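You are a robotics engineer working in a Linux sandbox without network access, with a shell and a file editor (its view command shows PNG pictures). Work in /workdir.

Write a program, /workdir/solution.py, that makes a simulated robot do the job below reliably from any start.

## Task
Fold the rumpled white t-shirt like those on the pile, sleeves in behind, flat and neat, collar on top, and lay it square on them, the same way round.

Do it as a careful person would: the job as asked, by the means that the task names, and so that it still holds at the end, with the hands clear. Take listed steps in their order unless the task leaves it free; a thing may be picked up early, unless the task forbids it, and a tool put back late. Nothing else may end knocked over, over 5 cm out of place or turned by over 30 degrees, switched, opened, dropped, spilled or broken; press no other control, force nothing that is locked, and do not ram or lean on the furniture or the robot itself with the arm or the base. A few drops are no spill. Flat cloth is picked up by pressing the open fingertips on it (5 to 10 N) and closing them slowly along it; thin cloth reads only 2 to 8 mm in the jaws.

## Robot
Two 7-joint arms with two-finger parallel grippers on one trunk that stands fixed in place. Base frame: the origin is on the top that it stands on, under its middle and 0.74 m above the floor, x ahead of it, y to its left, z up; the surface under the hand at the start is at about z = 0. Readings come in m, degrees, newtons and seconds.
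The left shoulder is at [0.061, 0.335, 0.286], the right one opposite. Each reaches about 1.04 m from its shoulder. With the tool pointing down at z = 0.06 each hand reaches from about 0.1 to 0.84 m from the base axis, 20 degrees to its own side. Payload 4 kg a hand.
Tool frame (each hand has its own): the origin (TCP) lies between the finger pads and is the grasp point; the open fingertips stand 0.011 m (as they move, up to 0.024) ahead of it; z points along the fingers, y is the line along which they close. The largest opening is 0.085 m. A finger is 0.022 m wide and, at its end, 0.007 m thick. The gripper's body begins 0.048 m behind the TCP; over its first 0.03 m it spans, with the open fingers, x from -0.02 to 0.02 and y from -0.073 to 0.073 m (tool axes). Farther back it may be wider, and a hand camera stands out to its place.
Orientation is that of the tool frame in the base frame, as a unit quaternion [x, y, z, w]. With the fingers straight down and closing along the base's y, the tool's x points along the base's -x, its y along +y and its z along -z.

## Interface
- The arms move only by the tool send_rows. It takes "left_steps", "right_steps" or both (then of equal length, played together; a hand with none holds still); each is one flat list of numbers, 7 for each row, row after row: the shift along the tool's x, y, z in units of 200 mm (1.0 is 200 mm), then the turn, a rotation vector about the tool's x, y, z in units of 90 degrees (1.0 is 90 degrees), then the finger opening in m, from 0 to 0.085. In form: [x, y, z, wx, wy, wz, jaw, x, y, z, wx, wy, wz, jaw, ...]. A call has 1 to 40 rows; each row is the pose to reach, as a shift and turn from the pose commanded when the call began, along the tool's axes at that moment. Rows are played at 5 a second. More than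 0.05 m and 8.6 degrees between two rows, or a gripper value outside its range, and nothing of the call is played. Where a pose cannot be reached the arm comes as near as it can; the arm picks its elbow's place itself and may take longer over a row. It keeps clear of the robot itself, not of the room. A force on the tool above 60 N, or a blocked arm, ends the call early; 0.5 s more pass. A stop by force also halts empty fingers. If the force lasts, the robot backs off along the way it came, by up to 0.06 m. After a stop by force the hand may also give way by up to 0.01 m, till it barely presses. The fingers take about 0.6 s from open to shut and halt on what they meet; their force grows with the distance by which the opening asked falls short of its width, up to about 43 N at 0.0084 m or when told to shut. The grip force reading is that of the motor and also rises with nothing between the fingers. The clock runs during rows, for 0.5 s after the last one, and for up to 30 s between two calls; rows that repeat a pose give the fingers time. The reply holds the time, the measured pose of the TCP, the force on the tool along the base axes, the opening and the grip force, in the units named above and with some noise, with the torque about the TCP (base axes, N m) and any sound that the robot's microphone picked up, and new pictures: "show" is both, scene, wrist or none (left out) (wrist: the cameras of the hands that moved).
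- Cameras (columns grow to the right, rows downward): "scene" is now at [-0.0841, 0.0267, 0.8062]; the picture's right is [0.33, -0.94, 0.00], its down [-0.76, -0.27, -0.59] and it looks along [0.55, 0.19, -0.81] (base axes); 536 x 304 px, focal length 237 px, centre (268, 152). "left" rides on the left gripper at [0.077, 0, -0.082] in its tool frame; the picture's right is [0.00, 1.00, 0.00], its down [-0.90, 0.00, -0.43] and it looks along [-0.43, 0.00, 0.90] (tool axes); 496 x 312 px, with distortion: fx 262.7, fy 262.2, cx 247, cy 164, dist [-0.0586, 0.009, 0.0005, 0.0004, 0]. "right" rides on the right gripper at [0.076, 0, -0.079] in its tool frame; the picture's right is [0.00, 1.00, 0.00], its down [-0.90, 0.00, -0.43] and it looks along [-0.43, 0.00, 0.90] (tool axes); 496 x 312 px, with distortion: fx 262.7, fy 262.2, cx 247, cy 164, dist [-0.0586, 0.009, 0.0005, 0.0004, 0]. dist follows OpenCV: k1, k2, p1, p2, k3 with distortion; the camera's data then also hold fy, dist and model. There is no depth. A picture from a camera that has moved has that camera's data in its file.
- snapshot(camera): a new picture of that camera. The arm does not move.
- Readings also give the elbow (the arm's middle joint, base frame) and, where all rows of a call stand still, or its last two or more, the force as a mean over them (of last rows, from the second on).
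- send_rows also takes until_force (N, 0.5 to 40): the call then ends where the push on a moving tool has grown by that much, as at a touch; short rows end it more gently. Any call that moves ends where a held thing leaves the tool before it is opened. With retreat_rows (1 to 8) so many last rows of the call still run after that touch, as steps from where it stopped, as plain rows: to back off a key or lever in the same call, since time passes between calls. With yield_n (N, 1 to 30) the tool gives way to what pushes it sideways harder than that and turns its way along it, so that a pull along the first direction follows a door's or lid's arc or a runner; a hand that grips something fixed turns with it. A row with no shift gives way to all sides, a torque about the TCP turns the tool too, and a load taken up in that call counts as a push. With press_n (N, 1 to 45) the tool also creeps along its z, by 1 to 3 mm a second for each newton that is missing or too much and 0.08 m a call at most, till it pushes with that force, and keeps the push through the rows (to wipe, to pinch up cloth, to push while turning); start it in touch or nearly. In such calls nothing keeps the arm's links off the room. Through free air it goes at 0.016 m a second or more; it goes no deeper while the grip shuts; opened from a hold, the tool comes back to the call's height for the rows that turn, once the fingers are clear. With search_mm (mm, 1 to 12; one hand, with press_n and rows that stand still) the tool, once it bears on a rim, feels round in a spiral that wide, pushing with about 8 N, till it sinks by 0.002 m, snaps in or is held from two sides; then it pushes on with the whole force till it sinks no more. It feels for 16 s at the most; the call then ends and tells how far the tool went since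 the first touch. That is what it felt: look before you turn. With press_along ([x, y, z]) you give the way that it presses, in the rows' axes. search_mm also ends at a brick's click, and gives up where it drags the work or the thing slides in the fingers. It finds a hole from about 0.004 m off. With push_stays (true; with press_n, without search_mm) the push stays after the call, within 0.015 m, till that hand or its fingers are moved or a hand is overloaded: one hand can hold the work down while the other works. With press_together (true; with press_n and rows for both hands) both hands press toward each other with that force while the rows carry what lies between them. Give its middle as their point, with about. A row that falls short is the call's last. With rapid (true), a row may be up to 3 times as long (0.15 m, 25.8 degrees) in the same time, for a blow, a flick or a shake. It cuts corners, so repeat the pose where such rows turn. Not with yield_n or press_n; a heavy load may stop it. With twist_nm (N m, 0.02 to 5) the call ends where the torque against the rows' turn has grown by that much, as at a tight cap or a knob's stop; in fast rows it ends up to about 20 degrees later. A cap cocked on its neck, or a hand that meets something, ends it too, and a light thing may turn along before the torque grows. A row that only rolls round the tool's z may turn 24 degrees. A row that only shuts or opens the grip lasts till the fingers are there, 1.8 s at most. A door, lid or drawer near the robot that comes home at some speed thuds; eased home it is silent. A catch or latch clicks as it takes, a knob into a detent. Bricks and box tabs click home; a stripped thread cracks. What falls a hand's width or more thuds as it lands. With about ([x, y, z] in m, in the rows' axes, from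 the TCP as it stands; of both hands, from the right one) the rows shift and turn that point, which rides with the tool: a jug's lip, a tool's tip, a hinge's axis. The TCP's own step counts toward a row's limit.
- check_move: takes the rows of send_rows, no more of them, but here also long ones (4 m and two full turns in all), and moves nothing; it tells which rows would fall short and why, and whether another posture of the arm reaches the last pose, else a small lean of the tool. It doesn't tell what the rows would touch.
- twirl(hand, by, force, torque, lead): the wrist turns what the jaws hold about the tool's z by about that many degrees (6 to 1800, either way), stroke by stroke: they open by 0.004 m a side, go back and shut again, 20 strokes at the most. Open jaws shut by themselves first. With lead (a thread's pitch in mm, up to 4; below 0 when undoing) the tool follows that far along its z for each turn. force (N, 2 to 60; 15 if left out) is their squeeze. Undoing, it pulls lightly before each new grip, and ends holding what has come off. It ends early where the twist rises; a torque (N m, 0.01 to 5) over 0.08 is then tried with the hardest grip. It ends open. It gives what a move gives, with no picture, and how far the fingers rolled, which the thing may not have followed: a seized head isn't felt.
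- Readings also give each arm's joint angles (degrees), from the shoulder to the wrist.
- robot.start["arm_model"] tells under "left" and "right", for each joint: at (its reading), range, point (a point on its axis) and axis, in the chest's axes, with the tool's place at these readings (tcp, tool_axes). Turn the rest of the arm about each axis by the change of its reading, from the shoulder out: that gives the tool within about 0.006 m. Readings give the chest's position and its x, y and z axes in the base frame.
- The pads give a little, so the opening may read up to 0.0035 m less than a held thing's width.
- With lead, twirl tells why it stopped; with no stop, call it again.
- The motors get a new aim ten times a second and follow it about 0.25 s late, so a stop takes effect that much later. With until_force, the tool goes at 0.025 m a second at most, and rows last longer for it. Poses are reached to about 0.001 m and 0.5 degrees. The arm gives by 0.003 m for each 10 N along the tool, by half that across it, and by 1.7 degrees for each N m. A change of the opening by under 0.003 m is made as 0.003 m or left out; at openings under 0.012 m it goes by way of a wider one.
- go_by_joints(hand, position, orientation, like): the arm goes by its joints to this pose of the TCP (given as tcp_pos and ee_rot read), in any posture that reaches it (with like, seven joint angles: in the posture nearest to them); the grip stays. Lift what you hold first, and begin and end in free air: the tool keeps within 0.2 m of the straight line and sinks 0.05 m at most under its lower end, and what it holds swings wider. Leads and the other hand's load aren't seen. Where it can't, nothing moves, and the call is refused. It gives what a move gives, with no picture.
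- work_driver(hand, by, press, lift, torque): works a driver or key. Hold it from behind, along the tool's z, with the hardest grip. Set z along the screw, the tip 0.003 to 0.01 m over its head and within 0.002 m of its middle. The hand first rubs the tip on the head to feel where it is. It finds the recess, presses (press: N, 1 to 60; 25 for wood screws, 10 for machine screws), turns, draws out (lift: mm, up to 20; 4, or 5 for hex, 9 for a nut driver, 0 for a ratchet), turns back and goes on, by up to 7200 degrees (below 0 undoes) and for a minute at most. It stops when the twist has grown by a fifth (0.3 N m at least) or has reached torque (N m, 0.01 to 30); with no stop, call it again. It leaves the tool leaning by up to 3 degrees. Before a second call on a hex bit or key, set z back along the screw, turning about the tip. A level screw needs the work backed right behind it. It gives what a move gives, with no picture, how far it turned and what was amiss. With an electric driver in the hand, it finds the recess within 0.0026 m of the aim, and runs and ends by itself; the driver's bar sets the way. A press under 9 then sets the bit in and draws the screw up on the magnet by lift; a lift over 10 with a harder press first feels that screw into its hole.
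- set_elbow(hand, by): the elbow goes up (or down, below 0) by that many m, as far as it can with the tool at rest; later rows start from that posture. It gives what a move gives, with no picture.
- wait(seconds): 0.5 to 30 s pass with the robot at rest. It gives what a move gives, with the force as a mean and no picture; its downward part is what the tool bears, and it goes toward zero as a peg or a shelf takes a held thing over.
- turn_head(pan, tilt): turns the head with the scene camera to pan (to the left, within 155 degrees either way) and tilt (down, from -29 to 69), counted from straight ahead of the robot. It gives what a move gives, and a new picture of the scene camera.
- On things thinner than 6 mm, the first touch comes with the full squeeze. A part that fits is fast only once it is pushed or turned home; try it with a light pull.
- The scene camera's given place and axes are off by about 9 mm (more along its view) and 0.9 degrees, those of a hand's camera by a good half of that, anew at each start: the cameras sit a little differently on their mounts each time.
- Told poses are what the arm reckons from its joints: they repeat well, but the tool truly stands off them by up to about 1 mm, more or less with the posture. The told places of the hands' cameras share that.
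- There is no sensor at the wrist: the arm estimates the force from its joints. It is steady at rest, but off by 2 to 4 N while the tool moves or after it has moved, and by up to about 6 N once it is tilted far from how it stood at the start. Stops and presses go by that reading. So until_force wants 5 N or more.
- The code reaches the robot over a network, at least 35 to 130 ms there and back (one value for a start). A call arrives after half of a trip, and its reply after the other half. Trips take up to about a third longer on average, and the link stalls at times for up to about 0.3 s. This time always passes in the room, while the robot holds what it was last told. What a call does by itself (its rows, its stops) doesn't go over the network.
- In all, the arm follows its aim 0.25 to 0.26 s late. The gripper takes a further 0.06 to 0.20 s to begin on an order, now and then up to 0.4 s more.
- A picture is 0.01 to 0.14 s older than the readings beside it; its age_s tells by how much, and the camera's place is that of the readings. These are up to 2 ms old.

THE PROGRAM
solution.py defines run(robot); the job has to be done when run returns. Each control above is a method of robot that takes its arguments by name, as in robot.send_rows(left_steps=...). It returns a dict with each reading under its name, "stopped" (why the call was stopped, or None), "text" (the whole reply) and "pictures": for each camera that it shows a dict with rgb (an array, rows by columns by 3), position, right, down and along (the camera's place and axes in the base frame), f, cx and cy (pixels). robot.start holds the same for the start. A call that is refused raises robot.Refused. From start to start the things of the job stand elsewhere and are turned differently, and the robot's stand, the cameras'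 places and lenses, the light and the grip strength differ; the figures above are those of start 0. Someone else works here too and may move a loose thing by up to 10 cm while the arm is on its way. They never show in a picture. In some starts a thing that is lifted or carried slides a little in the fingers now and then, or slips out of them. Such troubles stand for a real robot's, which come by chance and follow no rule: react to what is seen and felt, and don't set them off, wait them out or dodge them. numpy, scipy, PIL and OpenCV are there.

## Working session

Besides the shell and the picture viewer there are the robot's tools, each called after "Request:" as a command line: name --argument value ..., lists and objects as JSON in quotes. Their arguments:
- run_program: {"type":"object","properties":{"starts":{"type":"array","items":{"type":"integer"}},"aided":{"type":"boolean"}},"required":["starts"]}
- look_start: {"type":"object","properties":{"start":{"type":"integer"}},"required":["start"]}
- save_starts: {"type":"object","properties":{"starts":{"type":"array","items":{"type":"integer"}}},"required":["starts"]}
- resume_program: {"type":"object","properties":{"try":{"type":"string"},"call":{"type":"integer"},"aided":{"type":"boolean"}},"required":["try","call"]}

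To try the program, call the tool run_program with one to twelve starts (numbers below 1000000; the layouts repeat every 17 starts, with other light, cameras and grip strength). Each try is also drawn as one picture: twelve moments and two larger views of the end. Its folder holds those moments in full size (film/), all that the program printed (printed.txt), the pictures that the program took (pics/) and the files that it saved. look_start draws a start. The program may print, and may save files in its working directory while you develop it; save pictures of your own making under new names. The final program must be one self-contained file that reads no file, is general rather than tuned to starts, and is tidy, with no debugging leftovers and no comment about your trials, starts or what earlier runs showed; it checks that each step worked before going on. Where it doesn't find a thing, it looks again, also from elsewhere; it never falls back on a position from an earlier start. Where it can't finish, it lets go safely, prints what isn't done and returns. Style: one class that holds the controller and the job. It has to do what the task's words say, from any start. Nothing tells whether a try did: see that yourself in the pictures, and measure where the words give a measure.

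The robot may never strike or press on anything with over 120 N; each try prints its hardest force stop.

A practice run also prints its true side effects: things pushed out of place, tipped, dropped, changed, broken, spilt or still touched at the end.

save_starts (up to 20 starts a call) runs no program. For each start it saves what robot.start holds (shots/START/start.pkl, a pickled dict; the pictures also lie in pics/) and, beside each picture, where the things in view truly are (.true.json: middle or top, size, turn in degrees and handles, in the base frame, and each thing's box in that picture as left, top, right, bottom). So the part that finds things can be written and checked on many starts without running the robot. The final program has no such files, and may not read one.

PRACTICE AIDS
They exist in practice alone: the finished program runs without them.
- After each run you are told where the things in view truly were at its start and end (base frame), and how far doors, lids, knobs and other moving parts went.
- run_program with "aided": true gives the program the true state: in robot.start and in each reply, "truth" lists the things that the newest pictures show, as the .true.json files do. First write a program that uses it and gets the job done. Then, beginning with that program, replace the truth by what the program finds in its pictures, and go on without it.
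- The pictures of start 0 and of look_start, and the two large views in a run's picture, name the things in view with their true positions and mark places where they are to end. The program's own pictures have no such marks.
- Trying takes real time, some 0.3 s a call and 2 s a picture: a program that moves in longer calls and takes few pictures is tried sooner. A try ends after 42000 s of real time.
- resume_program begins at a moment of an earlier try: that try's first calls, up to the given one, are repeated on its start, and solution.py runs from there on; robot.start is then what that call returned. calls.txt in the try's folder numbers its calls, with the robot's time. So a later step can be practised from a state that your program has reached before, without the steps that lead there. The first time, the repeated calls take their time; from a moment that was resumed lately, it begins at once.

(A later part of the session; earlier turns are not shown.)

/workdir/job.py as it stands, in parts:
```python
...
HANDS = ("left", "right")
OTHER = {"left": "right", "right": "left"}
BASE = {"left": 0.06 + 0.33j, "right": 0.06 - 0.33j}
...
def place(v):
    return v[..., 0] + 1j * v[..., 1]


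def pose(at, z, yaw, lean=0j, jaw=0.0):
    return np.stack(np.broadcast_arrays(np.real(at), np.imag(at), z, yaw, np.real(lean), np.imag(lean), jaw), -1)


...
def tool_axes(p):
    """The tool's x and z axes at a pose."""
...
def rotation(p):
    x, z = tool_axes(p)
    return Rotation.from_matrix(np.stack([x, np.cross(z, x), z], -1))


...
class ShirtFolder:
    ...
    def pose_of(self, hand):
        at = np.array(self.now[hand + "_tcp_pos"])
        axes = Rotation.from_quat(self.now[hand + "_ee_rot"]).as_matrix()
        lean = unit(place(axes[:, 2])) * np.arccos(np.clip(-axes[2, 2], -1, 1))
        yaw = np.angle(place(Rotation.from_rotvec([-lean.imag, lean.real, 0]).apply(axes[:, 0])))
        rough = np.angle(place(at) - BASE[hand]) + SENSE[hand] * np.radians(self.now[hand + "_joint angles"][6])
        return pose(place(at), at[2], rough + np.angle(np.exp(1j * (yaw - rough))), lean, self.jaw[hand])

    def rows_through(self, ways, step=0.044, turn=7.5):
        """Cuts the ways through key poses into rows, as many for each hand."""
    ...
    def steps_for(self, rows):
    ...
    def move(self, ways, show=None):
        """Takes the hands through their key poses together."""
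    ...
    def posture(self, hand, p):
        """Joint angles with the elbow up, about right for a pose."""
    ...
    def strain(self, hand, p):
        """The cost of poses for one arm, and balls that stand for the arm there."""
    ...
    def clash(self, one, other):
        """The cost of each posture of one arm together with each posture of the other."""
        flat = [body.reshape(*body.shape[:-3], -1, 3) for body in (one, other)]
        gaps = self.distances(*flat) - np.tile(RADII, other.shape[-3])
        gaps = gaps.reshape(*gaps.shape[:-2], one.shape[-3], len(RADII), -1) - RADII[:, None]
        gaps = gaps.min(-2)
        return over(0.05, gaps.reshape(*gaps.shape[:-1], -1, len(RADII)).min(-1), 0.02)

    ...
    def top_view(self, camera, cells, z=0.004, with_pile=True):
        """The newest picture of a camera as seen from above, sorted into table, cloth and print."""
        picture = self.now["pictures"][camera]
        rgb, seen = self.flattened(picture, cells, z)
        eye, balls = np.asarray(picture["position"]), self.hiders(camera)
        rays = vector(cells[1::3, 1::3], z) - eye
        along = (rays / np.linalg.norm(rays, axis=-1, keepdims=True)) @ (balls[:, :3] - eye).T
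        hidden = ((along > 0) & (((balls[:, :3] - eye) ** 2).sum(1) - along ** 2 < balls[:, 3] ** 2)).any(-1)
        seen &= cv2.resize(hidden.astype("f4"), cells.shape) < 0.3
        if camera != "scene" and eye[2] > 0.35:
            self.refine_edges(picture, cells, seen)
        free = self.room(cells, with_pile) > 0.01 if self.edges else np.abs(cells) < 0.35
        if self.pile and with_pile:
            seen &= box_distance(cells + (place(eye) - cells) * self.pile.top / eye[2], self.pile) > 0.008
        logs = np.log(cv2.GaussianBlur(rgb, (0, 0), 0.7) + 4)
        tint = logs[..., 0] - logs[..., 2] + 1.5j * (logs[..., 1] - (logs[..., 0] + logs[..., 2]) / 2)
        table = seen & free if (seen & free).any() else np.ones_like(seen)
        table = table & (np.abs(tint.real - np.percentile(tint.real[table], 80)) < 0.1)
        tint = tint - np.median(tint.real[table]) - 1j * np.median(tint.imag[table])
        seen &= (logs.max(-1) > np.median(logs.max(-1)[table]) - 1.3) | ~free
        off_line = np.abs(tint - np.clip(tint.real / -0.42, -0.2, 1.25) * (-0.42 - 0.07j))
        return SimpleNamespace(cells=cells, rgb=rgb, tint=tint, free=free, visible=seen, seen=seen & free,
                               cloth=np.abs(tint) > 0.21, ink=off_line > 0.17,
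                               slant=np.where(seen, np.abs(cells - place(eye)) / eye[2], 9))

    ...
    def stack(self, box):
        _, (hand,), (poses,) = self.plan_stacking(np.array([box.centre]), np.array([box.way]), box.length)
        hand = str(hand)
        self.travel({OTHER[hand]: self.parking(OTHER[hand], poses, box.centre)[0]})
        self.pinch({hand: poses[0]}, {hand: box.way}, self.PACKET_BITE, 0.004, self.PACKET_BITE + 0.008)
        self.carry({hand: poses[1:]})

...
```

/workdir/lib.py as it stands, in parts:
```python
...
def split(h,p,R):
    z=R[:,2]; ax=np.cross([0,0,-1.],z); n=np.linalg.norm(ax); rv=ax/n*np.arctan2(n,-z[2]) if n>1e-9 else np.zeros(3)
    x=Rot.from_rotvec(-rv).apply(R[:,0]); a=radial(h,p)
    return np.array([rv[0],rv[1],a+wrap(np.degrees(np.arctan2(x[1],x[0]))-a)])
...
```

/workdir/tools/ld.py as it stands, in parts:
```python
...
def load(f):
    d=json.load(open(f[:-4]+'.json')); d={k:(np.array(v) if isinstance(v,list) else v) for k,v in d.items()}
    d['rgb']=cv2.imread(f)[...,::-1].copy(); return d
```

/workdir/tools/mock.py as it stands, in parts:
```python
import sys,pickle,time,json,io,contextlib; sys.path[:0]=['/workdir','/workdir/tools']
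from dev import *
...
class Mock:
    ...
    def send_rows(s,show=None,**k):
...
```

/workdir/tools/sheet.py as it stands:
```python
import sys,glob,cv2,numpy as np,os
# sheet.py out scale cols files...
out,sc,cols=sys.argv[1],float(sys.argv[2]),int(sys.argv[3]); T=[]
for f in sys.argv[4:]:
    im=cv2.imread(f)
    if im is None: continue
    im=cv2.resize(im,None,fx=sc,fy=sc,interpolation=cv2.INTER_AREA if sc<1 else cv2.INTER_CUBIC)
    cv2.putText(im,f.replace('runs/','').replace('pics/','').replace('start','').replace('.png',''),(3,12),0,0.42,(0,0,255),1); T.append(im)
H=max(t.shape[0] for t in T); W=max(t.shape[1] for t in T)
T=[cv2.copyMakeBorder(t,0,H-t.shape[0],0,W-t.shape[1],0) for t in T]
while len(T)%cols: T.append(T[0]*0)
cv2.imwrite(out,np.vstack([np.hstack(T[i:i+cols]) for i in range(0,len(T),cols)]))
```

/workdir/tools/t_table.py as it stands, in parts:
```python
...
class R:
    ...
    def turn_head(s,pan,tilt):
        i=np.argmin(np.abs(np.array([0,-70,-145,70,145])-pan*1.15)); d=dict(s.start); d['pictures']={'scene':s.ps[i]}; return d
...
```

```bash
cd /workdir && cat > solution.py <<'E'
import sys,os,pickle,time
sys.path.insert(0,'/workdir')
from job import *
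def run(robot):
    sys.stdout=open('log.txt','w',buffering=1)
    k=int(os.getcwd().split('start')[-1].split('_')[0]); rng=np.random.default_rng(k)
    j=ShirtFolder(robot); log=[]; t0=time.time()
    hand='left' if k%17 in (0,9,11,14,2,13) else 'right'; other=OTHER[hand]
    def snap(): return {a:b for a,b in j.now.items() if a not in('pictures','truth','arm_model')}
    out=np.exp(1j*np.radians(70 if other=='left' else -10))
    p=pose(BASE[other]+0.33*out,0.35,np.angle(out),0j,0.085)
    j.now=robot.go_by_joints(hand=other,position=p[:3].tolist(),orientation=rotation(p).as_quat().tolist(),like=j.posture(other,p))
    while time.time()-t0<330:
        a=np.radians(rng.uniform(-55,50) if hand=='left' else rng.uniform(-5,75)); r=rng.uniform(0.3,0.66); z=rng.uniform(0.15,0.45)
        g=pose(BASE[hand]+r*np.exp(1j*a),z,a+np.radians(rng.uniform(-130,130)),np.radians(rng.uniform(0,25))*np.exp(1j*rng.uniform(0,7)),0.085)
        mode=rng.integers(6); s=j.pose_of(hand)
        if mode==0: g=s.copy(); g[3]=np.angle(place(s)-BASE[hand])+np.radians(rng.uniform(-130,130))
        if mode==1: g[3]=s[3]-np.angle(place(s)-BASE[hand])+a; g[4:6]=0
        if j.strain(hand,g)[0]>1: continue
        rows=j.rows_through({hand:[g]})[hand][:22]
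        parts=[rows] if rng.random()<0.5 else np.array_split(rows,max(1,len(rows)//4))
        for part in parts:
            b=snap(); j.now=robot.send_rows(**j.steps_for({hand:part})); log.append(('rows',hand,b,part,snap()))
            if j.now['stopped'] or 'reach' in j.now['text']: break
        u=rng.random()
        if u<0.3:
            b=snap(); by=float(rng.choice([0.2,0.2,0.05,-0.03]))
            try: j.now=robot.set_elbow(hand=hand,by=by); log.append(('elbow',hand,b,by,snap())); print('elbow',by,b[hand+'_joint angles'],j.now[hand+'_joint angles'],round(j.now['time_s']-b['time_s'],1),b[hand+'_elbow'],j.now[hand+'_elbow'],j.now['text'][:100].replace('\n','|'))
            except robot.Refused as e: print('refused',e)
        elif u<0.4:
            b=snap(); j.now=robot.send_rows(**{hand+'_steps':[0,0,0,0,0,0,0.085]*8}); log.append(('still',hand,b,8,snap())); print('still',b[hand+'_joint angles'],j.now[hand+'_joint angles'])
    pickle.dump((robot.start['arm_model'],robot.start['chest position'],log),open('ik.pkl','wb'))
E
echo ok
```

```text
ok
```

Request:
run_program --starts '[0,9,11,3,8,12]' --aided true

```text
start 0: the program ran to its end; ended at 119 s after 60 calls; force stops 0; side effects: none; picture: runs/012_start0/film.png
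truly, at the start (base frame, m): white printed t-shirt middle [0.438, 0.297, 0.024], its own corners (two of the hem, then the upper outer ends) [[0.456, 0.322, 0.001], [0.431, 0.317, 0.001], [0.415, 0.248, 0.001], [0.399, 0.37, 0.007]], the middle of its top edge [0.477, 0.251, 0.01], 23% lying open; folded t-shirt middle [0.504, 0.668, 0.031], turned -133.0 degrees; folded t-shirt middle [0.514, 0.664, 0.01], turned -136.0 degrees
truly, at the end (base frame, m): white printed t-shirt middle [0.438, 0.297, 0.024], its own corners (two of the hem, then the upper outer ends) [[0.456, 0.322, 0.001], [0.431, 0.317, 0.001], [0.415, 0.248, 0.001], [0.399, 0.37, 0.007]], the middle of its top edge [0.477, 0.251, 0.01], 23% lying open; folded t-shirt middle [0.504, 0.668, 0.031], turned -133.0 degrees; folded t-shirt middle [0.514, 0.664, 0.01], turned -136.0 degrees

start 9: the program ran to its end; ended at 120 s after 63 calls; force stops 0; side effects: none; picture: runs/012_start9/film.png
truly, at the start (base frame, m): white printed t-shirt middle [0.447, 0.306, 0.024], its own corners (two of the hem, then the upper outer ends) [[0.46, 0.334, 0.001], [0.436, 0.324, 0.001], [0.433, 0.253, 0.001], [0.394, 0.37, 0.007]], the middle of its top edge [0.493, 0.268, 0.01], 24% lying open; folded t-shirt middle [0.589, 0.556, 0.031], turned -129.0 degrees; folded t-shirt middle [0.604, 0.553, 0.01], turned -131.0 degrees
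truly, at the end (base frame, m): white printed t-shirt middle [0.447, 0.306, 0.024], its own corners (two of the hem, then the upper outer ends) [[0.46, 0.334, 0.001], [0.436, 0.324, 0.001], [0.433, 0.253, 0.001], [0.394, 0.37, 0.007]], the middle of its top edge [0.493, 0.268, 0.01], 24% lying open; folded t-shirt middle [0.589, 0.556, 0.031], turned -129.0 degrees; folded t-shirt middle [0.604, 0.553, 0.01], turned -131.0 degrees

start 11: the program ran to its end; ended at 114 s after 49 calls; force stops 0; side effects: none; picture: runs/012_start11/film.png
truly, at the start (base frame, m): white printed t-shirt middle [0.368, 0.28, 0.024], its own corners (two of the hem, then the upper outer ends) [[0.38, 0.308, 0.001], [0.358, 0.297, 0.001], [0.357, 0.227, 0.001], [0.314, 0.341, 0.007]], the middle of its top edge [0.417, 0.243, 0.01], 23% lying open; folded t-shirt middle [0.595, 0.502, 0.031], turned -136.0 degrees; folded t-shirt middle [0.604, 0.496, 0.01], turned -138.0 degrees
truly, at the end (base frame, m): white printed t-shirt middle [0.368, 0.28, 0.024], its own corners (two of the hem, then the upper outer ends) [[0.38, 0.308, 0.001], [0.358, 0.297, 0.001], [0.357, 0.227, 0.001], [0.314, 0.341, 0.007]], the middle of its top edge [0.417, 0.243, 0.01], 23% lying open

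start 3: the program ran to its end; ended at 131 s after 60 calls; force stops 0; side effects: none; picture: runs/012_start3/film.png
truly, at the start (base frame, m): white printed t-shirt middle [0.239, -0.056, 0.024], its own corners (two of the hem, then the upper outer ends) [[0.227, -0.027, 0.001], [0.218, -0.051, 0.001], [0.269, -0.101, 0.001], [0.156, -0.052, 0.007]], the middle of its top edge [0.299, -0.046, 0.01], 23% lying open; folded t-shirt middle [0.247, 0.229, 0.031], turned -89.0 degrees; folded t-shirt middle [0.257, 0.233, 0.01], turned -92.0 degrees
truly, at the end (base frame, m): white printed t-shirt middle [0.239, -0.056, 0.024], its own corners (two of the hem, then the upper outer ends) [[0.227, -0.027, 0.001], [0.218, -0.051, 0.001], [0.269, -0.101, 0.001], [0.156, -0.052, 0.007]], the middle of its top edge [0.299, -0.046, 0.01], 23% lying open

start 8: the program ran to its end; ended at 133 s after 66 calls; force stops 0; side effects: none; picture: runs/012_start8/film.png
truly, at the start (base frame, m): white printed t-shirt middle [0.269, -0.186, 0.024], its own corners (two of the hem, then the upper outer ends) [[0.297, -0.199, 0.001], [0.287, -0.176, 0.001], [0.216, -0.174, 0.001], [0.332, -0.133, 0.007]], the middle of its top edge [0.232, -0.234, 0.01], 23% lying open; folded t-shirt middle [0.58, -0.279, 0.031], turned 131.0 degrees; folded t-shirt middle [0.572, -0.285, 0.01], turned 128.0 degrees
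truly, at the end (base frame, m): white printed t-shirt middle [0.269, -0.186, 0.024], its own corners (two of the hem, then the upper outer ends) [[0.297, -0.199, 0.001], [0.287, -0.176, 0.001], [0.216, -0.174, 0.001], [0.332, -0.133, 0.007]], the middle of its top edge [0.232, -0.234, 0.01], 23% lying open

start 12: the program ran to its end; ended at 125 s after 59 calls; force stops 0; side effects: none; picture: runs/012_start12/film.png
truly, at the start (base frame, m): white printed t-shirt middle [0.334, -0.286, 0.024], its own corners (two of the hem, then the upper outer ends) [[0.357, -0.306, 0.001], [0.354, -0.281, 0.001], [0.286, -0.26, 0.001], [0.409, -0.252, 0.007]], the middle of its top edge [0.285, -0.322, 0.01], 23% lying open; folded t-shirt middle [0.647, -0.345, 0.031], turned 144.0 degrees
truly, at the end (base frame, m): white printed t-shirt middle [0.334, -0.286, 0.024], its own corners (two of the hem, then the upper outer ends) [[0.357, -0.306, 0.001], [0.354, -0.281, 0.001], [0.286, -0.26, 0.001], [0.409, -0.252, 0.007]], the middle of its top edge [0.285, -0.322, 0.01], 23% lying open
```

```bash
cd /workdir && cat runs/012_start0/log.txt runs/012_start8/log.txt | cut -c1-210 | head -36
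cat > tools/ik.py <<'E'
import sys,pickle,glob; sys.path.insert(0,'/workdir')
from job import *
def fk(m,chest,q):
    R=np.eye(3); t=np.zeros(3); P=[];A=[]
    for p,a,d in zip(np.array(m['point'])+chest,np.array(m['axis']),np.radians(q-np.array(m['at']))):
        P.append(R@p+t); A.append(R@a)
        r=Rotation.from_rotvec(a*d).as_matrix(); t=R@(p-r@p)+t; R=R@r
    return np.array(P),np.array(A),R@(np.array(m['tcp'])+chest)+t,R@np.array(m['tool_axes']).T
def jac(P,A,tcp): return np.r_[np.cross(A,tcp-P).T,A.T]
def follow(m,chest,q,rows,W=np.ones(7),bias=None,sub=2):
    q=np.array(q,float)
    for p in rows:
        Rg=rotation(p)
        for i in range(sub+1):
            P,A,tcp,R=fk(m,chest,q); J=jac(P,A,tcp)
            e=np.r_[p[:3]-tcp,(Rg*Rotation.from_matrix(R).inv()).as_rotvec()]/max(1,sub-i)
            Ji=(W[:,None]*J.T)@np.linalg.inv((J*W)@J.T+1e-6*np.eye(6)); dq=Ji@e
            if bias and i<sub: dq+=(np.eye(7)-Ji@J)@bias(q)/sub
            q+=np.degrees(dq)
    return q
D=[pickle.load(open(f,'rb')) for f in sorted(glob.glob('/workdir/runs/012*/ik.pkl'))]
if __name__=='__main__':
    for model,chest,log in D[::3]:
        for kind,h,b,rows,a in log[:26]:
            if kind!='rows' or 'reach' in a['text']: continue
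            q=follow(model[h],np.array(chest),b[h+'_joint angles'],rows)
            print(h,len(rows),np.round(b[h+'_joint angles']).astype(int),np.round(a[h+'_joint angles']).astype(int),np.round(q-a[h+'_joint angles']).astype(int))
E
python tools/ik.py
```

```text
still [-18.3, 23.2, 6.4, 91.9, -5.2, 66.1, 51.6] [-18.2, 23.1, 6.5, 92.0, -5.2, 66.0, 51.5]
still [-17.0, 23.3, 8.4, 91.9, -6.1, 66.3, 43.3] [-17.0, 23.3, 8.3, 91.9, -6.1, 66.3, 43.4]
elbow 0.2 [-7.5, 7.1, 15.0, 86.3, 1.0, 82.6, 62.1] [-7.4, 7.2, 15.0, 86.2, 1.0, 82.7, 62.1] 0.9 [0.1129, 0.3429, 0.703] [0.1129, 0.3429, 0.703] time_s: 41.9|left_tcp_pos: [0.4205, 0.4791, 0.3773]|left_ee_rot: [
elbow -0.03 [2.2, 13.3, 1.8, 76.3, -4.5, 95.9, 0.4] [-40.3, 24.7, -66.6, 74.8, 16.7, 98.0, -22.1] 3.1 [0.1572, 0.3318, 0.6951] [0.1838, 0.447, 0.671] time_s: 73.6|left_tcp_pos: [0.4414, 0.3005, 0.3903]|left_ee_
elbow 0.2 [-23.4, 24.6, -73.1, 108.5, 25.6, 65.9, -10.3] [-7.6, 14.4, -46.3, 108.7, 11.5, 61.6, 5.9] 1.8 [0.2119, 0.406, 0.6708] [0.1579, 0.3501, 0.695] time_s: 82.3|left_tcp_pos: [0.3548, 0.1531, 0.2373]|left_
elbow 0.2 [-33.8, 5.0, -7.9, 109.3, 0.1, 65.1, -85.4] [-33.8, 5.0, -8.0, 109.4, 0.1, 65.1, -85.4] 0.9 [0.087, 0.3541, 0.7051] [0.0859, 0.354, 0.7051] time_s: 91.2|left_tcp_pos: [0.3524, 0.47, 0.2664]|left_ee_ro
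elbow 0.2 [-14.1, -8.3, -24.8, 110.9, 3.6, 64.2, 23.3] [-14.1, -8.2, -24.7, 110.9, 3.5, 64.2, 23.3] 0.9 [-0.0032, 0.3199, 0.702] [-0.002, 0.3198, 0.702] time_s: 99.6|left_tcp_pos: [0.3698, 0.2857, 0.3283]|left_
still [-12.8, 17.5, -22.0, 60.9, 6.4, 102.7, -60.8] [-12.9, 17.5, -21.8, 61.0, 6.3, 102.6, -60.8]
elbow 0.2 [22.4, 1.9, -12.8, 103.4, 9.6, 60.8, 17.2] [22.4, 1.8, -12.8, 103.4, 9.6, 60.8, 17.2] 0.9 [0.073, -0.33, 0.7059] [0.0731, -0.3311, 0.706] time_s: 16.3|left_tcp_pos: [0.1727, 0.6398, 0.35]|left_ee_rot:
still [24.2, 1.6, -10.9, 103.5, 9.5, 60.7, -82.1] [24.2, 1.7, -10.9, 103.5, 9.5, 60.8, -82.0]
elbow 0.2 [32.8, 39.6, -15.6, 66.7, 11.3, 77.1, 26.2] [32.9, 39.5, -15.6, 66.8, 11.3, 77.0, 26.0] 0.9 [0.2871, -0.19, 0.6111] [0.2871, -0.19, 0.6111] time_s: 36.1|left_tcp_pos: [0.1727, 0.6399, 0.35]|left_ee_ro
elbow 0.2 [-2.8, 19.3, -3.9, 89.7, 1.3, 71.0, 33.0] [-2.9, 19.4, -3.9, 89.9, 1.3, 70.8, 33.0] 0.9 [0.1979, -0.342, 0.6828] [0.1991, -0.342, 0.683] time_s: 39.5|left_tcp_pos: [0.1727, 0.6398, 0.35]|left_ee_rot: 
elbow 0.2 [54.5, 30.2, 22.9, 67.2, -13.6, 81.9, -63.8] [54.5, 30.2, 22.9, 67.2, -13.6, 81.9, -63.8] 0.8 [0.189, -0.159, 0.6479] [0.189, -0.159, 0.6479] time_s: 43.5|left_tcp_pos: [0.1726, 0.6399, 0.35]|left_ee_
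elbow -0.03 [89.2, 29.2, 14.2, 83.6, 9.0, 55.0, -59.6] [111.1, 35.9, 52.8, 84.5, -19.2, 56.7, -37.5] 2.1 [0.0678, -0.1231, 0.652] [-0.0229, -0.0931, 0.624] time_s: 49.5|left_tcp_pos: [0.1727, 0.6398, 0.35]|left
elbow -0.03 [43.5, 55.4, 52.8, 46.1, -41.5, 112.7, -82.3] [9.6, 61.4, -64.6, 42.9, 38.6, 111.0, -124.8] 4.6 [0.319, -0.095, 0.5201] [0.4229, -0.2781, 0.4918] time_s: 61.7|left_tcp_pos: [0.1727, 0.6398, 0.35]|le
elbow 0.2 [-3.9, 58.5, -104.5, 85.1, 53.6, 100.4, 22.8] [15.0, 22.4, -31.7, 85.8, 4.9, 75.3, 67.3] 3.1 [0.4141, -0.367, 0.5109] [0.2129, -0.296, 0.6759] time_s: 71.5|left_tcp_pos: [0.1727, 0.6397, 0.3501]|left_
elbow 0.05 [-7.9, 17.6, -38.7, 106.8, 3.8, 61.2, 127.0] [5.5, 14.9, -21.1, 107.2, -2.4, 61.2, 133.6] 1.5 [0.1819, -0.3541, 0.688] [0.1661, -0.3262, 0.6932] time_s: 85.0|left_tcp_pos: [0.1727, 0.6398, 0.3501]|le
elbow 0.2 [15.6, 13.8, -8.6, 107.5, -6.0, 61.5, 58.9] [15.6, 13.9, -8.6, 107.5, -6.0, 61.5, 59.1] 0.9 [0.1571, -0.3079, 0.6951] [0.158, -0.3081, 0.695] time_s: 88.6|left_tcp_pos: [0.1727, 0.6398, 0.35]|left_ee_
elbow 0.05 [9.4, -8.0, -0.7, 98.9, 5.8, 67.5, 7.8] [9.4, -8.0, -0.8, 99.0, 5.9, 67.3, 7.7] 0.9 [0.0029, -0.3449, 0.703] [0.0029, -0.345, 0.7022] time_s: 92.9|left_tcp_pos: [0.1728, 0.6397, 0.35]|left_ee_rot: [0
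elbow 0.2 [35.9, 43.3, -14.7, 44.9, 10.0, 92.5, 73.8] [35.7, 43.0, -14.8, 45.5, 9.9, 92.1, 73.7] 0.9 [0.2961, -0.1661, 0.5929] [0.295, -0.168, 0.5951] time_s: 101.7|left_tcp_pos: [0.1727, 0.6398, 0.35]|left_ee_
still [2.7, -2.6, 4.0, 91.7, -0.6, 89.2, 58.3] [2.7, -2.3, 3.9, 91.5, -0.5, 89.5, 58.2]
elbow 0.2 [2.7, -2.3, 3.9, 91.5, -0.5, 89.5, 57.6] [2.7, -2.3, 3.9, 91.5, -0.5, 89.5, 57.6] 0.8 [0.0439, -0.3361, 0.706] [0.0439, -0.3361, 0.706] time_s: 110.3|left_tcp_pos: [0.1727, 0.6398, 0.35]|left_ee_rot: 
elbow -0.03 [50.1, 31.6, -24.7, 72.6, 24.7, 92.5, 44.4] [37.5, 37.9, -51.2, 72.3, 37.6, 98.6, 33.5] 1.7 [0.2049, -0.166, 0.645] [0.2669, -0.1812, 0.6211] time_s: 115.9|left_tcp_pos: [0.1727, 0.6398, 0.35]|left_
elbow 0.05 [37.7, 38.4, -51.5, 71.9, 37.9, 99.3, 35.0] [49.8, 31.9, -25.4, 72.4, 25.0, 92.9, 45.9] 1.7 [0.2679, -0.1789, 0.619] [0.2071, -0.1661, 0.6441] time_s: 123.3|left_tcp_pos: [0.1727, 0.6398, 0.35]|left_
elbow 0.2 [74.3, 19.3, 11.4, 102.0, 1.7, 48.2, -124.8] [74.1, 19.3, 11.4, 102.0, 1.6, 48.3, -124.5] 0.9 [0.103, -0.1971, 0.6829] [0.104, -0.1969, 0.6829] time_s: 133.0|left_tcp_pos: [0.1727, 0.6397, 0.3501]|lef
left 5 [  13   16   49   85  -12   85 -144] [  10   14   42   90  -10   78 -114] [ 1  0  0  0  0  0 -1]
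left 5 [  10   14   42   90  -10   78 -114] [  8  12  35  96  -8  70 -84] [0 0 0 0 0 0 0]
left 4 [  8  12  35  96  -8  70 -84] [  5  11  31 100  -8  65 -59] [0 0 0 0 0 0 0]
left 4 [  5  11  31 100  -8  65 -59] [  3   9  27 104  -8  59 -33] [0 0 0 0 0 0 0]
left 4 [  3   9  27 104  -8  59 -33] [  0   9  22 108  -8  54  -7] [0 0 0 0 0 0 0]
left 15 [  0   9  22 108  -8  54  -7] [-24  51  44  67 -34  75 -71] [0 0 0 0 0 0 0]
left 5 [-24  51  44  67 -34  75 -71] [-21  43  36  75 -26  70 -41] [0 0 1 0 0 0 0]
left 5 [-21  43  36  75 -26  70 -41] [-18  36  29  82 -19  67 -12] [-1  0 -1  0  1  0 -1]
left 4 [-18  36  29  82 -19  67 -12] [-18  31  22  86 -14  66   9] [0 0 0 0 0 0 0]
left 4 [-18  31  22  86 -14  66   9] [-18  27  14  89  -9  66  30] [0 0 0 0 0 0 0]
left 4 [-18  27  14  89  -9  66  30] [-18  23   6  92  -5  66  52] [0 0 0 0 0 0 0]
left 2 [-18  23   6  92  -5  66  52] [-17  23   8  92  -6  66  43] [0 0 0 0 0 0 0]
left 17 [-17  23   8  92  -6  66  43] [ 13  21  34  92 -16  75 -85] [-1  0 -1 -1  0  0  0]
left 5 [ 13  21  34  92 -16  75 -85] [  8  17  28  91 -11  76 -53] [0 0 0 0 0 0 0]
left 5 [  8  17  28  91 -11  76 -53] [  3  13  23  90  -6  77 -21] [0 0 0 0 0 0 0]
left 4 [  3  13  23  90  -6  77 -21] [-1 11 20 89 -4 79  6] [0 0 0 0 0 0 0]
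left 4 [-1 11 20 89 -4 79  6] [-4  9 17 88 -1 81 33] [0 0 0 0 0 0 1]
left 4 [-4  9 17 88 -1 81 33] [-8  7 15 86  1 83 62] [0 0 0 0 0 0 0]
left 17 [-7  7 15 86  1 83 62] [ 38  36 -23  80  14  82  94] [ 0  0 -1  0  0  0  0]
left 22 [ 38  36 -23  80  14  82  94] [ 45  11   8  99   7  73 -32] [2 0 2 0 0 0 0]
left 5 [ 45  11   8  99   7  73 -32] [ 36   2  16 104  13  70 -48] [1 0 1 0 0 0 0]
left 5 [ 36   2  16 104  13  70 -48] [ 23  -1  27 103  15  65 -58] [1 0 1 0 0 0 0]
left 4 [ 23  -1  27 103  15  65 -58] [ 12   3  36  97   8  60 -62] [1 0 1 0 0 0 0]
right 22 [-26  18 -62  88  16  84 143] [-18  13 -26  78   5  93  16] [-2  0 -2  0  0  0 -1]
right 6 [-18  13 -26  78   5  93  16] [ -1  17 -20  89  21  74 -38] [-1  0 -1  0  0  0  0]
right 5 [ -1  17 -20  89  21  74 -38] [ -3  18 -30  94  21  71 -14] [ 1  0  2  0 -1  0  1]
right 5 [ -3  18 -30  94  21  71 -14] [ -4  19 -38  99  20  68  11] [ 0  0 -1  0  1  0 -1]
right 4 [ -4  19 -38  99  20  68  11] [ -4  22 -44 101  21  66  29] [0 0 0 0 0 0 0]
right 4 [ -4  22 -44 101  21  66  29] [ -4  26 -53 104  24  63  45] [ 0 -1  1  0 -1 -1  1]
right 4 [ -4  26 -53 104  24  63  45] [ -3  31 -59 106  28  60  62] [0 0 0 0 0 0 0]
right 7 [ -3  31 -59 106  28  60  62] [ 11  44 -39  81  32  57  30] [0 0 0 0 0 0 0]
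right 7 [ 26  38 -10  82   8  51  48] [ 35  13 -18  81   9  86  50] [1 0 1 0 0 0 0]
right 20 [ 35  13 -18  81   9  86  50] [ 17   5   2  96 -22  82 -32] [1 0 1 0 0 0 0]
right 16 [ 17   5   2  96 -22  82 -32] [14 -3  3 99  0 70 66] [1 0 1 0 0 0 0]
right 7 [14 -3  3 99  0 70 66] [24 38 13 52 13 77 20] [-1  1 -3 -2  2  2  0]
right 10 [24 38 13 52 13 77 20] [ -5  16  -6 106  -1  61  95] [ 1  0  1  1  0 -2  1]
right 13 [ -5  16  -6 106  -1  61  95] [ 57  41 -30  69  19  75  79] [ 0  0  0  0  1  0 -1]
right 14 [ 57  41 -30  69  19  75  79] [45 37 -5 55  1 92 14] [-1  0 -1  0  1  0  0]
right 6 [45 37 -5 55  1 92 14] [ 49  36   4  56  -4  92 -26] [0 0 0 0 0 0 0]
right 6 [ 49  36   4  56  -4  92 -26] [30 20  6 92 -2 70 -3] [1 0 1 0 0 0 0]
right 2 [30 20  6 92 -2 70 -3] [37 20  5 97 -2 63 -3] [-2  0 -2  0  1  0 -1]
right 5 [37 20  5 97 -2 63 -3] [ 35  30  11  86  -9  69 -27] [0 0 0 0 0 0 1]
right 4 [ 35  30  11  86  -9  69 -27] [ 34  38  17  76 -16  76 -47] [0 0 0 0 0 0 0]
right 4 [ 34  38  17  76 -16  76 -47] [ 31  48  22  61 -23  85 -70] [0 0 0 0 0 0 0]
```

```bash
cd /workdir && cat > tools/kin.py <<'E'
import sys; sys.path.insert(0,'/workdir')
from job import *
class Arm:
    def __init__(s,m,chest):
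        s.at=np.radians(m['at']); s.points=np.array(m['point']+[m['tcp']])+chest; s.axes=np.array(m['axis']); s.tool=np.array(m['tool_axes']).T
        s.K=np.cross(np.eye(3),s.axes[:,None]); s.KK=s.K@s.K
    def fk(s,q):
        d=q-s.at; R=np.broadcast_to(np.eye(3),q.shape[:-1]+(3,3)); p=np.broadcast_to(s.points[0],q.shape[:-1]+(3,)); P=[p];A=[]
        for i in range(7):
            A.append(R@s.axes[i])
            R=R@(np.eye(3)+np.sin(d[...,i,None,None])*s.K[i]+(1-np.cos(d[...,i,None,None]))*s.KK[i])
            p=p+R@(s.points[i+1]-s.points[i]); P.append(p)
        return np.stack(P,-2),np.stack(A,-2),R@s.tool
    def follow(s,q,poses,it=2):
        out=[]; x,z=tool_axes(poses); G=np.stack([x,np.cross(z,x),z],-1)
        for k in range(poses.shape[-2]):
            for _ in range(it):
                P,A,R=s.fk(q); J=np.concatenate([np.cross(A,P[...,7:,:]-P[...,:7,:]),A],-1)
                e=np.concatenate([poses[...,k,:3]-P[...,7,:],0.5*np.cross(R,G[...,k,:,:],axis=-2).sum(-1)],-1)
                q=q+(J@np.linalg.solve(J.swapaxes(-1,-2)@J+1e-4*np.eye(6),e[...,None]))[...,0]
            out.append(q)
        return np.stack(out,-2)
E
python - <<'E'
import sys; sys.path.insert(0,'/workdir/tools')
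from kin import *
import ik,time
for it in (1,2):
  E=[]
  for model,chest,log in ik.D:
    for kind,h,b,rows,a in log:
        if kind!='rows' or 'reach' in a['text']: continue
        arm=Arm(model[h],np.array(chest)); q=np.degrees(arm.follow(np.radians(b[h+'_joint angles']),rows,it)[-1]); E.append(np.abs(q-a[h+'_joint angles']).max())
  print(it,np.percentile(E,[50,90,99,100]))
t=time.time(); arm.follow(np.tile(np.radians(b[h+'_joint angles']),(500,1)),np.tile(rows[:1],(500,40,1)),1); print(time.time()-t)
print(np.round(arm.fk(np.zeros(7))[0],3), np.round(arm.fk(np.zeros(7))[1],2),np.round(arm.fk(np.zeros(7))[2],2))
arm=Arm(model['left'],np.array(chest));print(np.round(arm.fk(np.zeros(7))[0],3), np.round(arm.fk(np.zeros(7))[1],2),np.round(arm.fk(np.zeros(7))[2],2))
E
cat > solution.py <<'E'
import sys,os,pickle,time,re
sys.path[:0]=['/workdir','/workdir/tools']
from kin import *
def run(robot):
    sys.stdout=open('log.txt','w',buffering=1)
    k=int(os.getcwd().split('start')[-1].split('_')[0]); rng=np.random.default_rng(k)
    j=ShirtFolder(robot); log=[]; t0=time.time()
    for pan in (-150,-90,-30,40,100,150): j.now=robot.turn_head(pan=pan,tilt=15)
    j.now=robot.turn_head(pan=0,tilt=58)
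    arms={h:Arm(robot.start['arm_model'][h],np.array(robot.start['chest position'])) for h in HANDS}
    def rnd(h,wide=False):
        a=np.radians(rng.uniform(-100 if wide else -75,15))*(1 if h=='left' else -1); r=rng.uniform(0.16 if wide else 0.36,0.66); z=rng.uniform(0.03 if wide else 0.14,0.45)
        return pose(BASE[h]+r*np.exp(1j*a),z,a+np.radians(rng.uniform(-120,120)),np.radians(rng.uniform(0,28))*np.exp(1j*rng.uniform(0,7)),rng.choice([0.0,0.03,0.085]))
    while time.time()-t0<420:
        while True:
            g={h:rnd(h) for h in HANDS}; (a,A),(b,B)=(j.strain(h,g[h][None]) for h in HANDS)
            if a+b+j.clash(A,B)[0,0]<0.1 and min(p[0] for p in g.values())>0.16: break
        try:
            for h in HANDS: j.now=robot.go_by_joints(hand=h,position=g[h][:3].tolist(),orientation=rotation(g[h]).as_quat().tolist(),like=j.posture(h,g[h]))
            j.move({h:[g[h]] for h in HANDS})
        except (robot.Refused,Mishap) as e: print('refused',e); continue
        Q={h:np.radians(j.now[h+'_joint angles']) for h in HANDS}
        for i in range(60):
            h=HANDS[i%2]; goal=rnd(h,True)
            if j.strain(h,goal)[0]>60: continue
            rows=j.rows_through({h:[goal]},0.02,5)[h][:40]
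            q=arms[h].follow(Q[h],rows)
            try: t=robot.check_move(**j.steps_for({h:rows}))['text']
            except robot.Refused as e: print('refused',e); continue
            log.append((h,q,Q[OTHER[h]],rows,g[OTHER[h]],t))
    pickle.dump((robot.start['arm_model'],robot.start['chest position'],log),open('col.pkl','wb')); print(len(log))
E
```

```text
1 [  0.67342702   2.75919221  22.96878294 119.18611021]
2 [  0.61454817   2.6897091   22.80186073 119.11254842]
0.07066988945007324
[[0.06  0.33  0.157]
 [0.06  0.335 0.286]
 [0.06  0.342 0.496]
 [0.06  0.335 0.707]
 [0.06  0.329 0.915]
 [0.06  0.329 1.021]
 [0.06  0.329 1.188]
 [0.06  0.329 1.33 ]] [[ 0.  0. -1.]
 [-0.  1.  0.]
 [-0. -0.  1.]
 [ 0.  1.  0.]
 [ 0. -0.  1.]
 [ 0.  1.  0.]
 [ 0. -0.  1.]] [[-1. -0.  0.]
 [ 0. -1. -0.]
 [ 0. -0.  1.]]
[[0.06  0.33  0.157]
 [0.06  0.335 0.286]
 [0.06  0.342 0.496]
 [0.06  0.335 0.707]
 [0.06  0.329 0.915]
 [0.06  0.329 1.021]
 [0.06  0.329 1.188]
 [0.06  0.329 1.33 ]] [[ 0.  0. -1.]
 [-0.  1.  0.]
 [-0. -0.  1.]
 [ 0.  1.  0.]
 [ 0. -0.  1.]
 [ 0.  1.  0.]
 [ 0. -0.  1.]] [[-1. -0.  0.]
 [ 0. -1. -0.]
 [ 0. -0.  1.]]
```

Request:
run_program --starts '[0,1,3,4,5,6,7,8,10,12,14,16]' --aided true

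```text
start 0: the program ran to its end; ended at 127 s after 209 calls; force stops 5, the hardest at 62 N; side effects: none; picture: runs/013_start0/film.png
truly, at the start (base frame, m): white printed t-shirt middle [0.438, 0.297, 0.024], its own corners (two of the hem, then the upper outer ends) [[0.456, 0.322, 0.001], [0.431, 0.317, 0.001], [0.415, 0.248, 0.001], [0.399, 0.37, 0.007]], the middle of its top edge [0.477, 0.251, 0.01], 23% lying open; folded t-shirt middle [0.504, 0.668, 0.031], turned -133.0 degrees; folded t-shirt middle [0.514, 0.664, 0.01], turned -136.0 degrees
truly, at the end (base frame, m): white printed t-shirt middle [0.438, 0.297, 0.024], its own corners (two of the hem, then the upper outer ends) [[0.456, 0.322, 0.001], [0.431, 0.317, 0.001], [0.415, 0.248, 0.001], [0.399, 0.37, 0.007]], the middle of its top edge [0.477, 0.251, 0.01], 23% lying open; folded t-shirt middle [0.504, 0.668, 0.031], turned -133.0 degrees; folded t-shirt middle [0.514, 0.664, 0.01], turned -136.0 degrees

start 1: the program ran to its end; ended at 117 s after 209 calls; force stops 3, the hardest at 65 N; side effects: none; picture: runs/013_start1/film.png
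truly, at the start (base frame, m): white printed t-shirt middle [0.186, 0.13, 0.024], its own corners (two of the hem, then the upper outer ends) [[0.21, 0.149, 0.001], [0.185, 0.151, 0.001], [0.151, 0.089, 0.001], [0.167, 0.21, 0.007]], the middle of its top edge [0.211, 0.075, 0.01], 23% lying open; folded t-shirt middle [0.323, 0.424, 0.031], turned -129.0 degrees; folded t-shirt middle [0.337, 0.421, 0.01], turned -132.0 degrees
truly, at the end (base frame, m): white printed t-shirt middle [0.186, 0.13, 0.024], its own corners (two of the hem, then the upper outer ends) [[0.21, 0.149, 0.001], [0.185, 0.151, 0.001], [0.151, 0.089, 0.001], [0.167, 0.21, 0.007]], the middle of its top edge [0.211, 0.075, 0.01], 23% lying open; folded t-shirt middle [0.323, 0.424, 0.031], turned -129.0 degrees; folded t-shirt middle [0.337, 0.421, 0.01], turned -132.0 degrees

start 3: the program ran to its end; ended at 118 s after 381 calls; force stops 0; side effects: none; picture: runs/013_start3/film.png
truly, at the start (base frame, m): white printed t-shirt middle [0.239, -0.056, 0.024], its own corners (two of the hem, then the upper outer ends) [[0.227, -0.027, 0.001], [0.218, -0.051, 0.001], [0.269, -0.101, 0.001], [0.156, -0.052, 0.007]], the middle of its top edge [0.299, -0.046, 0.01], 23% lying open; folded t-shirt middle [0.247, 0.229, 0.031], turned -89.0 degrees; folded t-shirt middle [0.257, 0.233, 0.01], turned -92.0 degrees
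truly, at the end (base frame, m): white printed t-shirt middle [0.239, -0.056, 0.024], its own corners (two of the hem, then the upper outer ends) [[0.227, -0.027, 0.001], [0.218, -0.051, 0.001], [0.269, -0.101, 0.001], [0.156, -0.052, 0.007]], the middle of its top edge [0.299, -0.046, 0.01], 23% lying open; folded t-shirt middle [0.247, 0.229, 0.031], turned -89.0 degrees; folded t-shirt middle [0.257, 0.233, 0.01], turned -92.0 degrees

start 4: the program ran to its end; ended at 124 s after 314 calls; force stops 0; side effects: none; picture: runs/013_start4/film.png
truly, at the start (base frame, m): white printed t-shirt middle [0.169, -0.139, 0.024], its own corners (two of the hem, then the upper outer ends) [[0.191, -0.161, 0.001], [0.19, -0.136, 0.001], [0.123, -0.11, 0.001], [0.246, -0.11, 0.007]], the middle of its top edge [0.118, -0.171, 0.01], 23% lying open; folded t-shirt middle [0.466, -0.284, 0.031], turned 139.0 degrees; folded t-shirt middle [0.462, -0.297, 0.01], turned 137.0 degrees
truly, at the end (base frame, m): white printed t-shirt middle [0.169, -0.139, 0.024], its own corners (two of the hem, then the upper outer ends) [[0.191, -0.161, 0.001], [0.19, -0.136, 0.001], [0.123, -0.11, 0.001], [0.246, -0.11, 0.007]], the middle of its top edge [0.118, -0.171, 0.01], 23% lying open; folded t-shirt middle [0.466, -0.284, 0.031], turned 139.0 degrees; folded t-shirt middle [0.462, -0.297, 0.01], turned 137.0 degrees

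start 5: the program ran to its end; ended at 109 s after 381 calls; force stops 0; side effects: none; picture: runs/013_start5/film.png
truly, at the start (base frame, m): white printed t-shirt middle [0.338, -0.287, 0.024], its own corners (two of the hem, then the upper outer ends) [[0.366, -0.3, 0.001], [0.356, -0.277, 0.001], [0.285, -0.274, 0.001], [0.401, -0.235, 0.007]], the middle of its top edge [0.3, -0.334, 0.01], 23% lying open
truly, at the end (base frame, m): white printed t-shirt middle [0.338, -0.287, 0.024], its own corners (two of the hem, then the upper outer ends) [[0.366, -0.3, 0.001], [0.356, -0.277, 0.001], [0.285, -0.274, 0.001], [0.401, -0.235, 0.007]], the middle of its top edge [0.3, -0.334, 0.01], 23% lying open; folded t-shirt middle [0.649, -0.372, 0.031], turned 128.0 degrees; folded t-shirt middle [0.64, -0.377, 0.01], turned 126.0 degrees

start 6: the program ran to its end; ended at 135 s after 224 calls; force stops 2, the hardest at 66 N; side effects: none; picture: runs/013_start6/film.png
truly, at the start (base frame, m): white printed t-shirt middle [0.28, 0.376, 0.024], its own corners (two of the hem, then the upper outer ends) [[0.299, 0.4, 0.001], [0.274, 0.396, 0.001], [0.255, 0.328, 0.001], [0.244, 0.45, 0.007]], the middle of its top edge [0.317, 0.328, 0.01], 23% lying open; folded t-shirt middle [0.456, 0.645, 0.031], turned -135.0 degrees; folded t-shirt middle [0.465, 0.64, 0.01], turned -138.0 degrees
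truly, at the end (base frame, m): white printed t-shirt middle [0.28, 0.376, 0.024], its own corners (two of the hem, then the upper outer ends) [[0.299, 0.4, 0.001], [0.274, 0.396, 0.001], [0.255, 0.328, 0.001], [0.244, 0.45, 0.007]], the middle of its top edge [0.317, 0.328, 0.01], 23% lying open; folded t-shirt middle [0.456, 0.645, 0.031], turned -135.0 degrees; folded t-shirt middle [0.465, 0.64, 0.01], turned -138.0 degrees

start 7: the program ran to its end; ended at 117 s after 269 calls; force stops 6, the hardest at 86 N; side effects: none; picture: runs/013_start7/film.png
truly, at the start (base frame, m): white printed t-shirt middle [0.337, 0.493, 0.024], its own corners (two of the hem, then the upper outer ends) [[0.355, 0.517, 0.001], [0.33, 0.513, 0.001], [0.313, 0.444, 0.001], [0.299, 0.566, 0.007]], the middle of its top edge [0.375, 0.446, 0.01], 23% lying open; folded t-shirt middle [0.466, 0.739, 0.031], turned -134.0 degrees
truly, at the end (base frame, m): white printed t-shirt middle [0.337, 0.493, 0.024], its own corners (two of the hem, then the upper outer ends) [[0.355, 0.517, 0.001], [0.33, 0.513, 0.001], [0.313, 0.444, 0.001], [0.299, 0.566, 0.007]], the middle of its top edge [0.375, 0.446, 0.01], 23% lying open

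start 8: the program ran to its end; ended at 122 s after 378 calls; force stops 0; side effects: none; picture: runs/013_start8/film.png
truly, at the start (base frame, m): white printed t-shirt middle [0.269, -0.186, 0.024], its own corners (two of the hem, then the upper outer ends) [[0.297, -0.199, 0.001], [0.287, -0.176, 0.001], [0.216, -0.174, 0.001], [0.332, -0.133, 0.007]], the middle of its top edge [0.232, -0.234, 0.01], 23% lying open; folded t-shirt middle [0.58, -0.279, 0.031], turned 131.0 degrees; folded t-shirt middle [0.572, -0.285, 0.01], turned 128.0 degrees
truly, at the end (base frame, m): white printed t-shirt middle [0.269, -0.186, 0.024], its own corners (two of the hem, then the upper outer ends) [[0.297, -0.199, 0.001], [0.287, -0.176, 0.001], [0.216, -0.174, 0.001], [0.332, -0.133, 0.007]], the middle of its top edge [0.232, -0.234, 0.01], 23% lying open; folded t-shirt middle [0.58, -0.279, 0.031], turned 131.0 degrees; folded t-shirt middle [0.572, -0.285, 0.01], turned 128.0 degrees

start 10: the program ran to its end; ended at 145 s after 380 calls; force stops 0; side effects: none; picture: runs/013_start10/film.png
truly, at the start (base frame, m): white printed t-shirt middle [0.176, -0.136, 0.024], its own corners (two of the hem, then the upper outer ends) [[0.203, -0.151, 0.001], [0.195, -0.127, 0.001], [0.125, -0.118, 0.001], [0.244, -0.089, 0.007]], the middle of its top edge [0.134, -0.179, 0.01], 23% lying open; folded t-shirt middle [0.482, -0.257, 0.031], turned 132.0 degrees; folded t-shirt middle [0.475, -0.264, 0.01], turned 129.0 degrees
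truly, at the end (base frame, m): white printed t-shirt middle [0.176, -0.136, 0.024], its own corners (two of the hem, then the upper outer ends) [[0.203, -0.151, 0.001], [0.195, -0.127, 0.001], [0.125, -0.118, 0.001], [0.244, -0.089, 0.007]], the middle of its top edge [0.134, -0.179, 0.01], 23% lying open; folded t-shirt middle [0.482, -0.257, 0.031], turned 132.0 degrees; folded t-shirt middle [0.475, -0.264, 0.01], turned 129.0 degrees

start 12: the program ran to its end; ended at 110 s after 383 calls; force stops 0; side effects: none; picture: runs/013_start12/film.png
truly, at the start (base frame, m): white printed t-shirt middle [0.334, -0.286, 0.024], its own corners (two of the hem, then the upper outer ends) [[0.357, -0.306, 0.001], [0.354, -0.281, 0.001], [0.286, -0.26, 0.001], [0.409, -0.252, 0.007]], the middle of its top edge [0.285, -0.322, 0.01], 23% lying open; folded t-shirt middle [0.647, -0.345, 0.031], turned 144.0 degrees
truly, at the end (base frame, m): white printed t-shirt middle [0.334, -0.286, 0.024], its own corners (two of the hem, then the upper outer ends) [[0.357, -0.306, 0.001], [0.354, -0.281, 0.001], [0.286, -0.26, 0.001], [0.409, -0.252, 0.007]], the middle of its top edge [0.285, -0.322, 0.01], 23% lying open; folded t-shirt middle [0.647, -0.345, 0.031], turned 144.0 degrees; folded t-shirt middle [0.647, -0.361, 0.01], turned 141.0 degrees

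start 14: the program ran to its end; ended at 156 s after 279 calls; force stops 14, the hardest at 82 N; side effects: none; picture: runs/013_start14/film.png
truly, at the start (base frame, m): white printed t-shirt middle [0.326, 0.342, 0.024], its own corners (two of the hem, then the upper outer ends) [[0.347, 0.364, 0.001], [0.322, 0.362, 0.001], [0.298, 0.295, 0.001], [0.296, 0.418, 0.007]], the middle of its top edge [0.359, 0.291, 0.01], 24% lying open; folded t-shirt middle [0.561, 0.576, 0.031], turned -139.0 degrees; folded t-shirt middle [0.568, 0.569, 0.01], turned -141.0 degrees
truly, at the end (base frame, m): white printed t-shirt middle [0.326, 0.342, 0.024], its own corners (two of the hem, then the upper outer ends) [[0.347, 0.364, 0.001], [0.322, 0.362, 0.001], [0.298, 0.295, 0.001], [0.296, 0.418, 0.007]], the middle of its top edge [0.359, 0.291, 0.01], 24% lying open; folded t-shirt middle [0.561, 0.576, 0.031], turned -139.0 degrees; folded t-shirt middle [0.568, 0.569, 0.01], turned -141.0 degrees

start 16: the program ran to its end; ended at 130 s after 316 calls; force stops 0; side effects: none; picture: runs/013_start16/film.png
truly, at the start (base frame, m): white printed t-shirt middle [0.207, -0.087, 0.024], its own corners (two of the hem, then the upper outer ends) [[0.23, -0.108, 0.001], [0.228, -0.083, 0.001], [0.161, -0.059, 0.001], [0.284, -0.056, 0.007]], the middle of its top edge [0.157, -0.121, 0.01], 23% lying open; folded t-shirt middle [0.523, -0.25, 0.031], turned 144.0 degrees; folded t-shirt middle [0.523, -0.266, 0.01], turned 141.0 degrees
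truly, at the end (base frame, m): white printed t-shirt middle [0.207, -0.087, 0.024], its own corners (two of the hem, then the upper outer ends) [[0.23, -0.108, 0.001], [0.228, -0.083, 0.001], [0.161, -0.059, 0.001], [0.284, -0.056, 0.007]], the middle of its top edge [0.157, -0.121, 0.01], 23% lying open
```

```bash
cd /workdir && cat runs/013_start7/log.txt runs/013_start14/log.txt | cut -c1-170 | sort | uniq -c | sort -rn | head -6; ls runs/013_start0/pics | head -20; python tools/sheet.py view/s.png 0.55 6 $(for k in 0 1 7 10 12 14 3; do ls runs/013_start$k/pics/*scene.png | sed -n 2,7p; done)
```

```text
      2 refused it found no way there; nothing moved
      2 refused a move ended early: stopped in row 5 (right hand): the arm was blocked (hand on something outside); the commanded pose is now the measured one
      1 refused a move ended early: stopped in row 6 (right hand): the force on the tool passed its limit at 68 N (the readings are from after the stop); the commanded pose is no
      1 refused a move ended early: stopped in row 4 (right hand): the force on the tool passed its limit at 77 N (the readings are from after the stop); the commanded pose is no
      1 refused a move ended early: stopped in row 4 (right hand): the force on the tool passed its limit at 66 N (the readings are from after the stop); the commanded pose is no
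      1 refused a move ended early: stopped in row 3 (right hand): the force on the tool passed its limit at 72 N (the readings are from after the stop); the commanded pose is no
000_left.json
000_left.png
000_right.json
000_right.png
000_scene.json
000_scene.png
001_scene.json
001_scene.png
002_scene.json
002_scene.png
003_scene.json
003_scene.png
004_scene.json
004_scene.png
005_scene.json
005_scene.png
006_scene.json
006_scene.png
007_scene.json
007_scene.png
```

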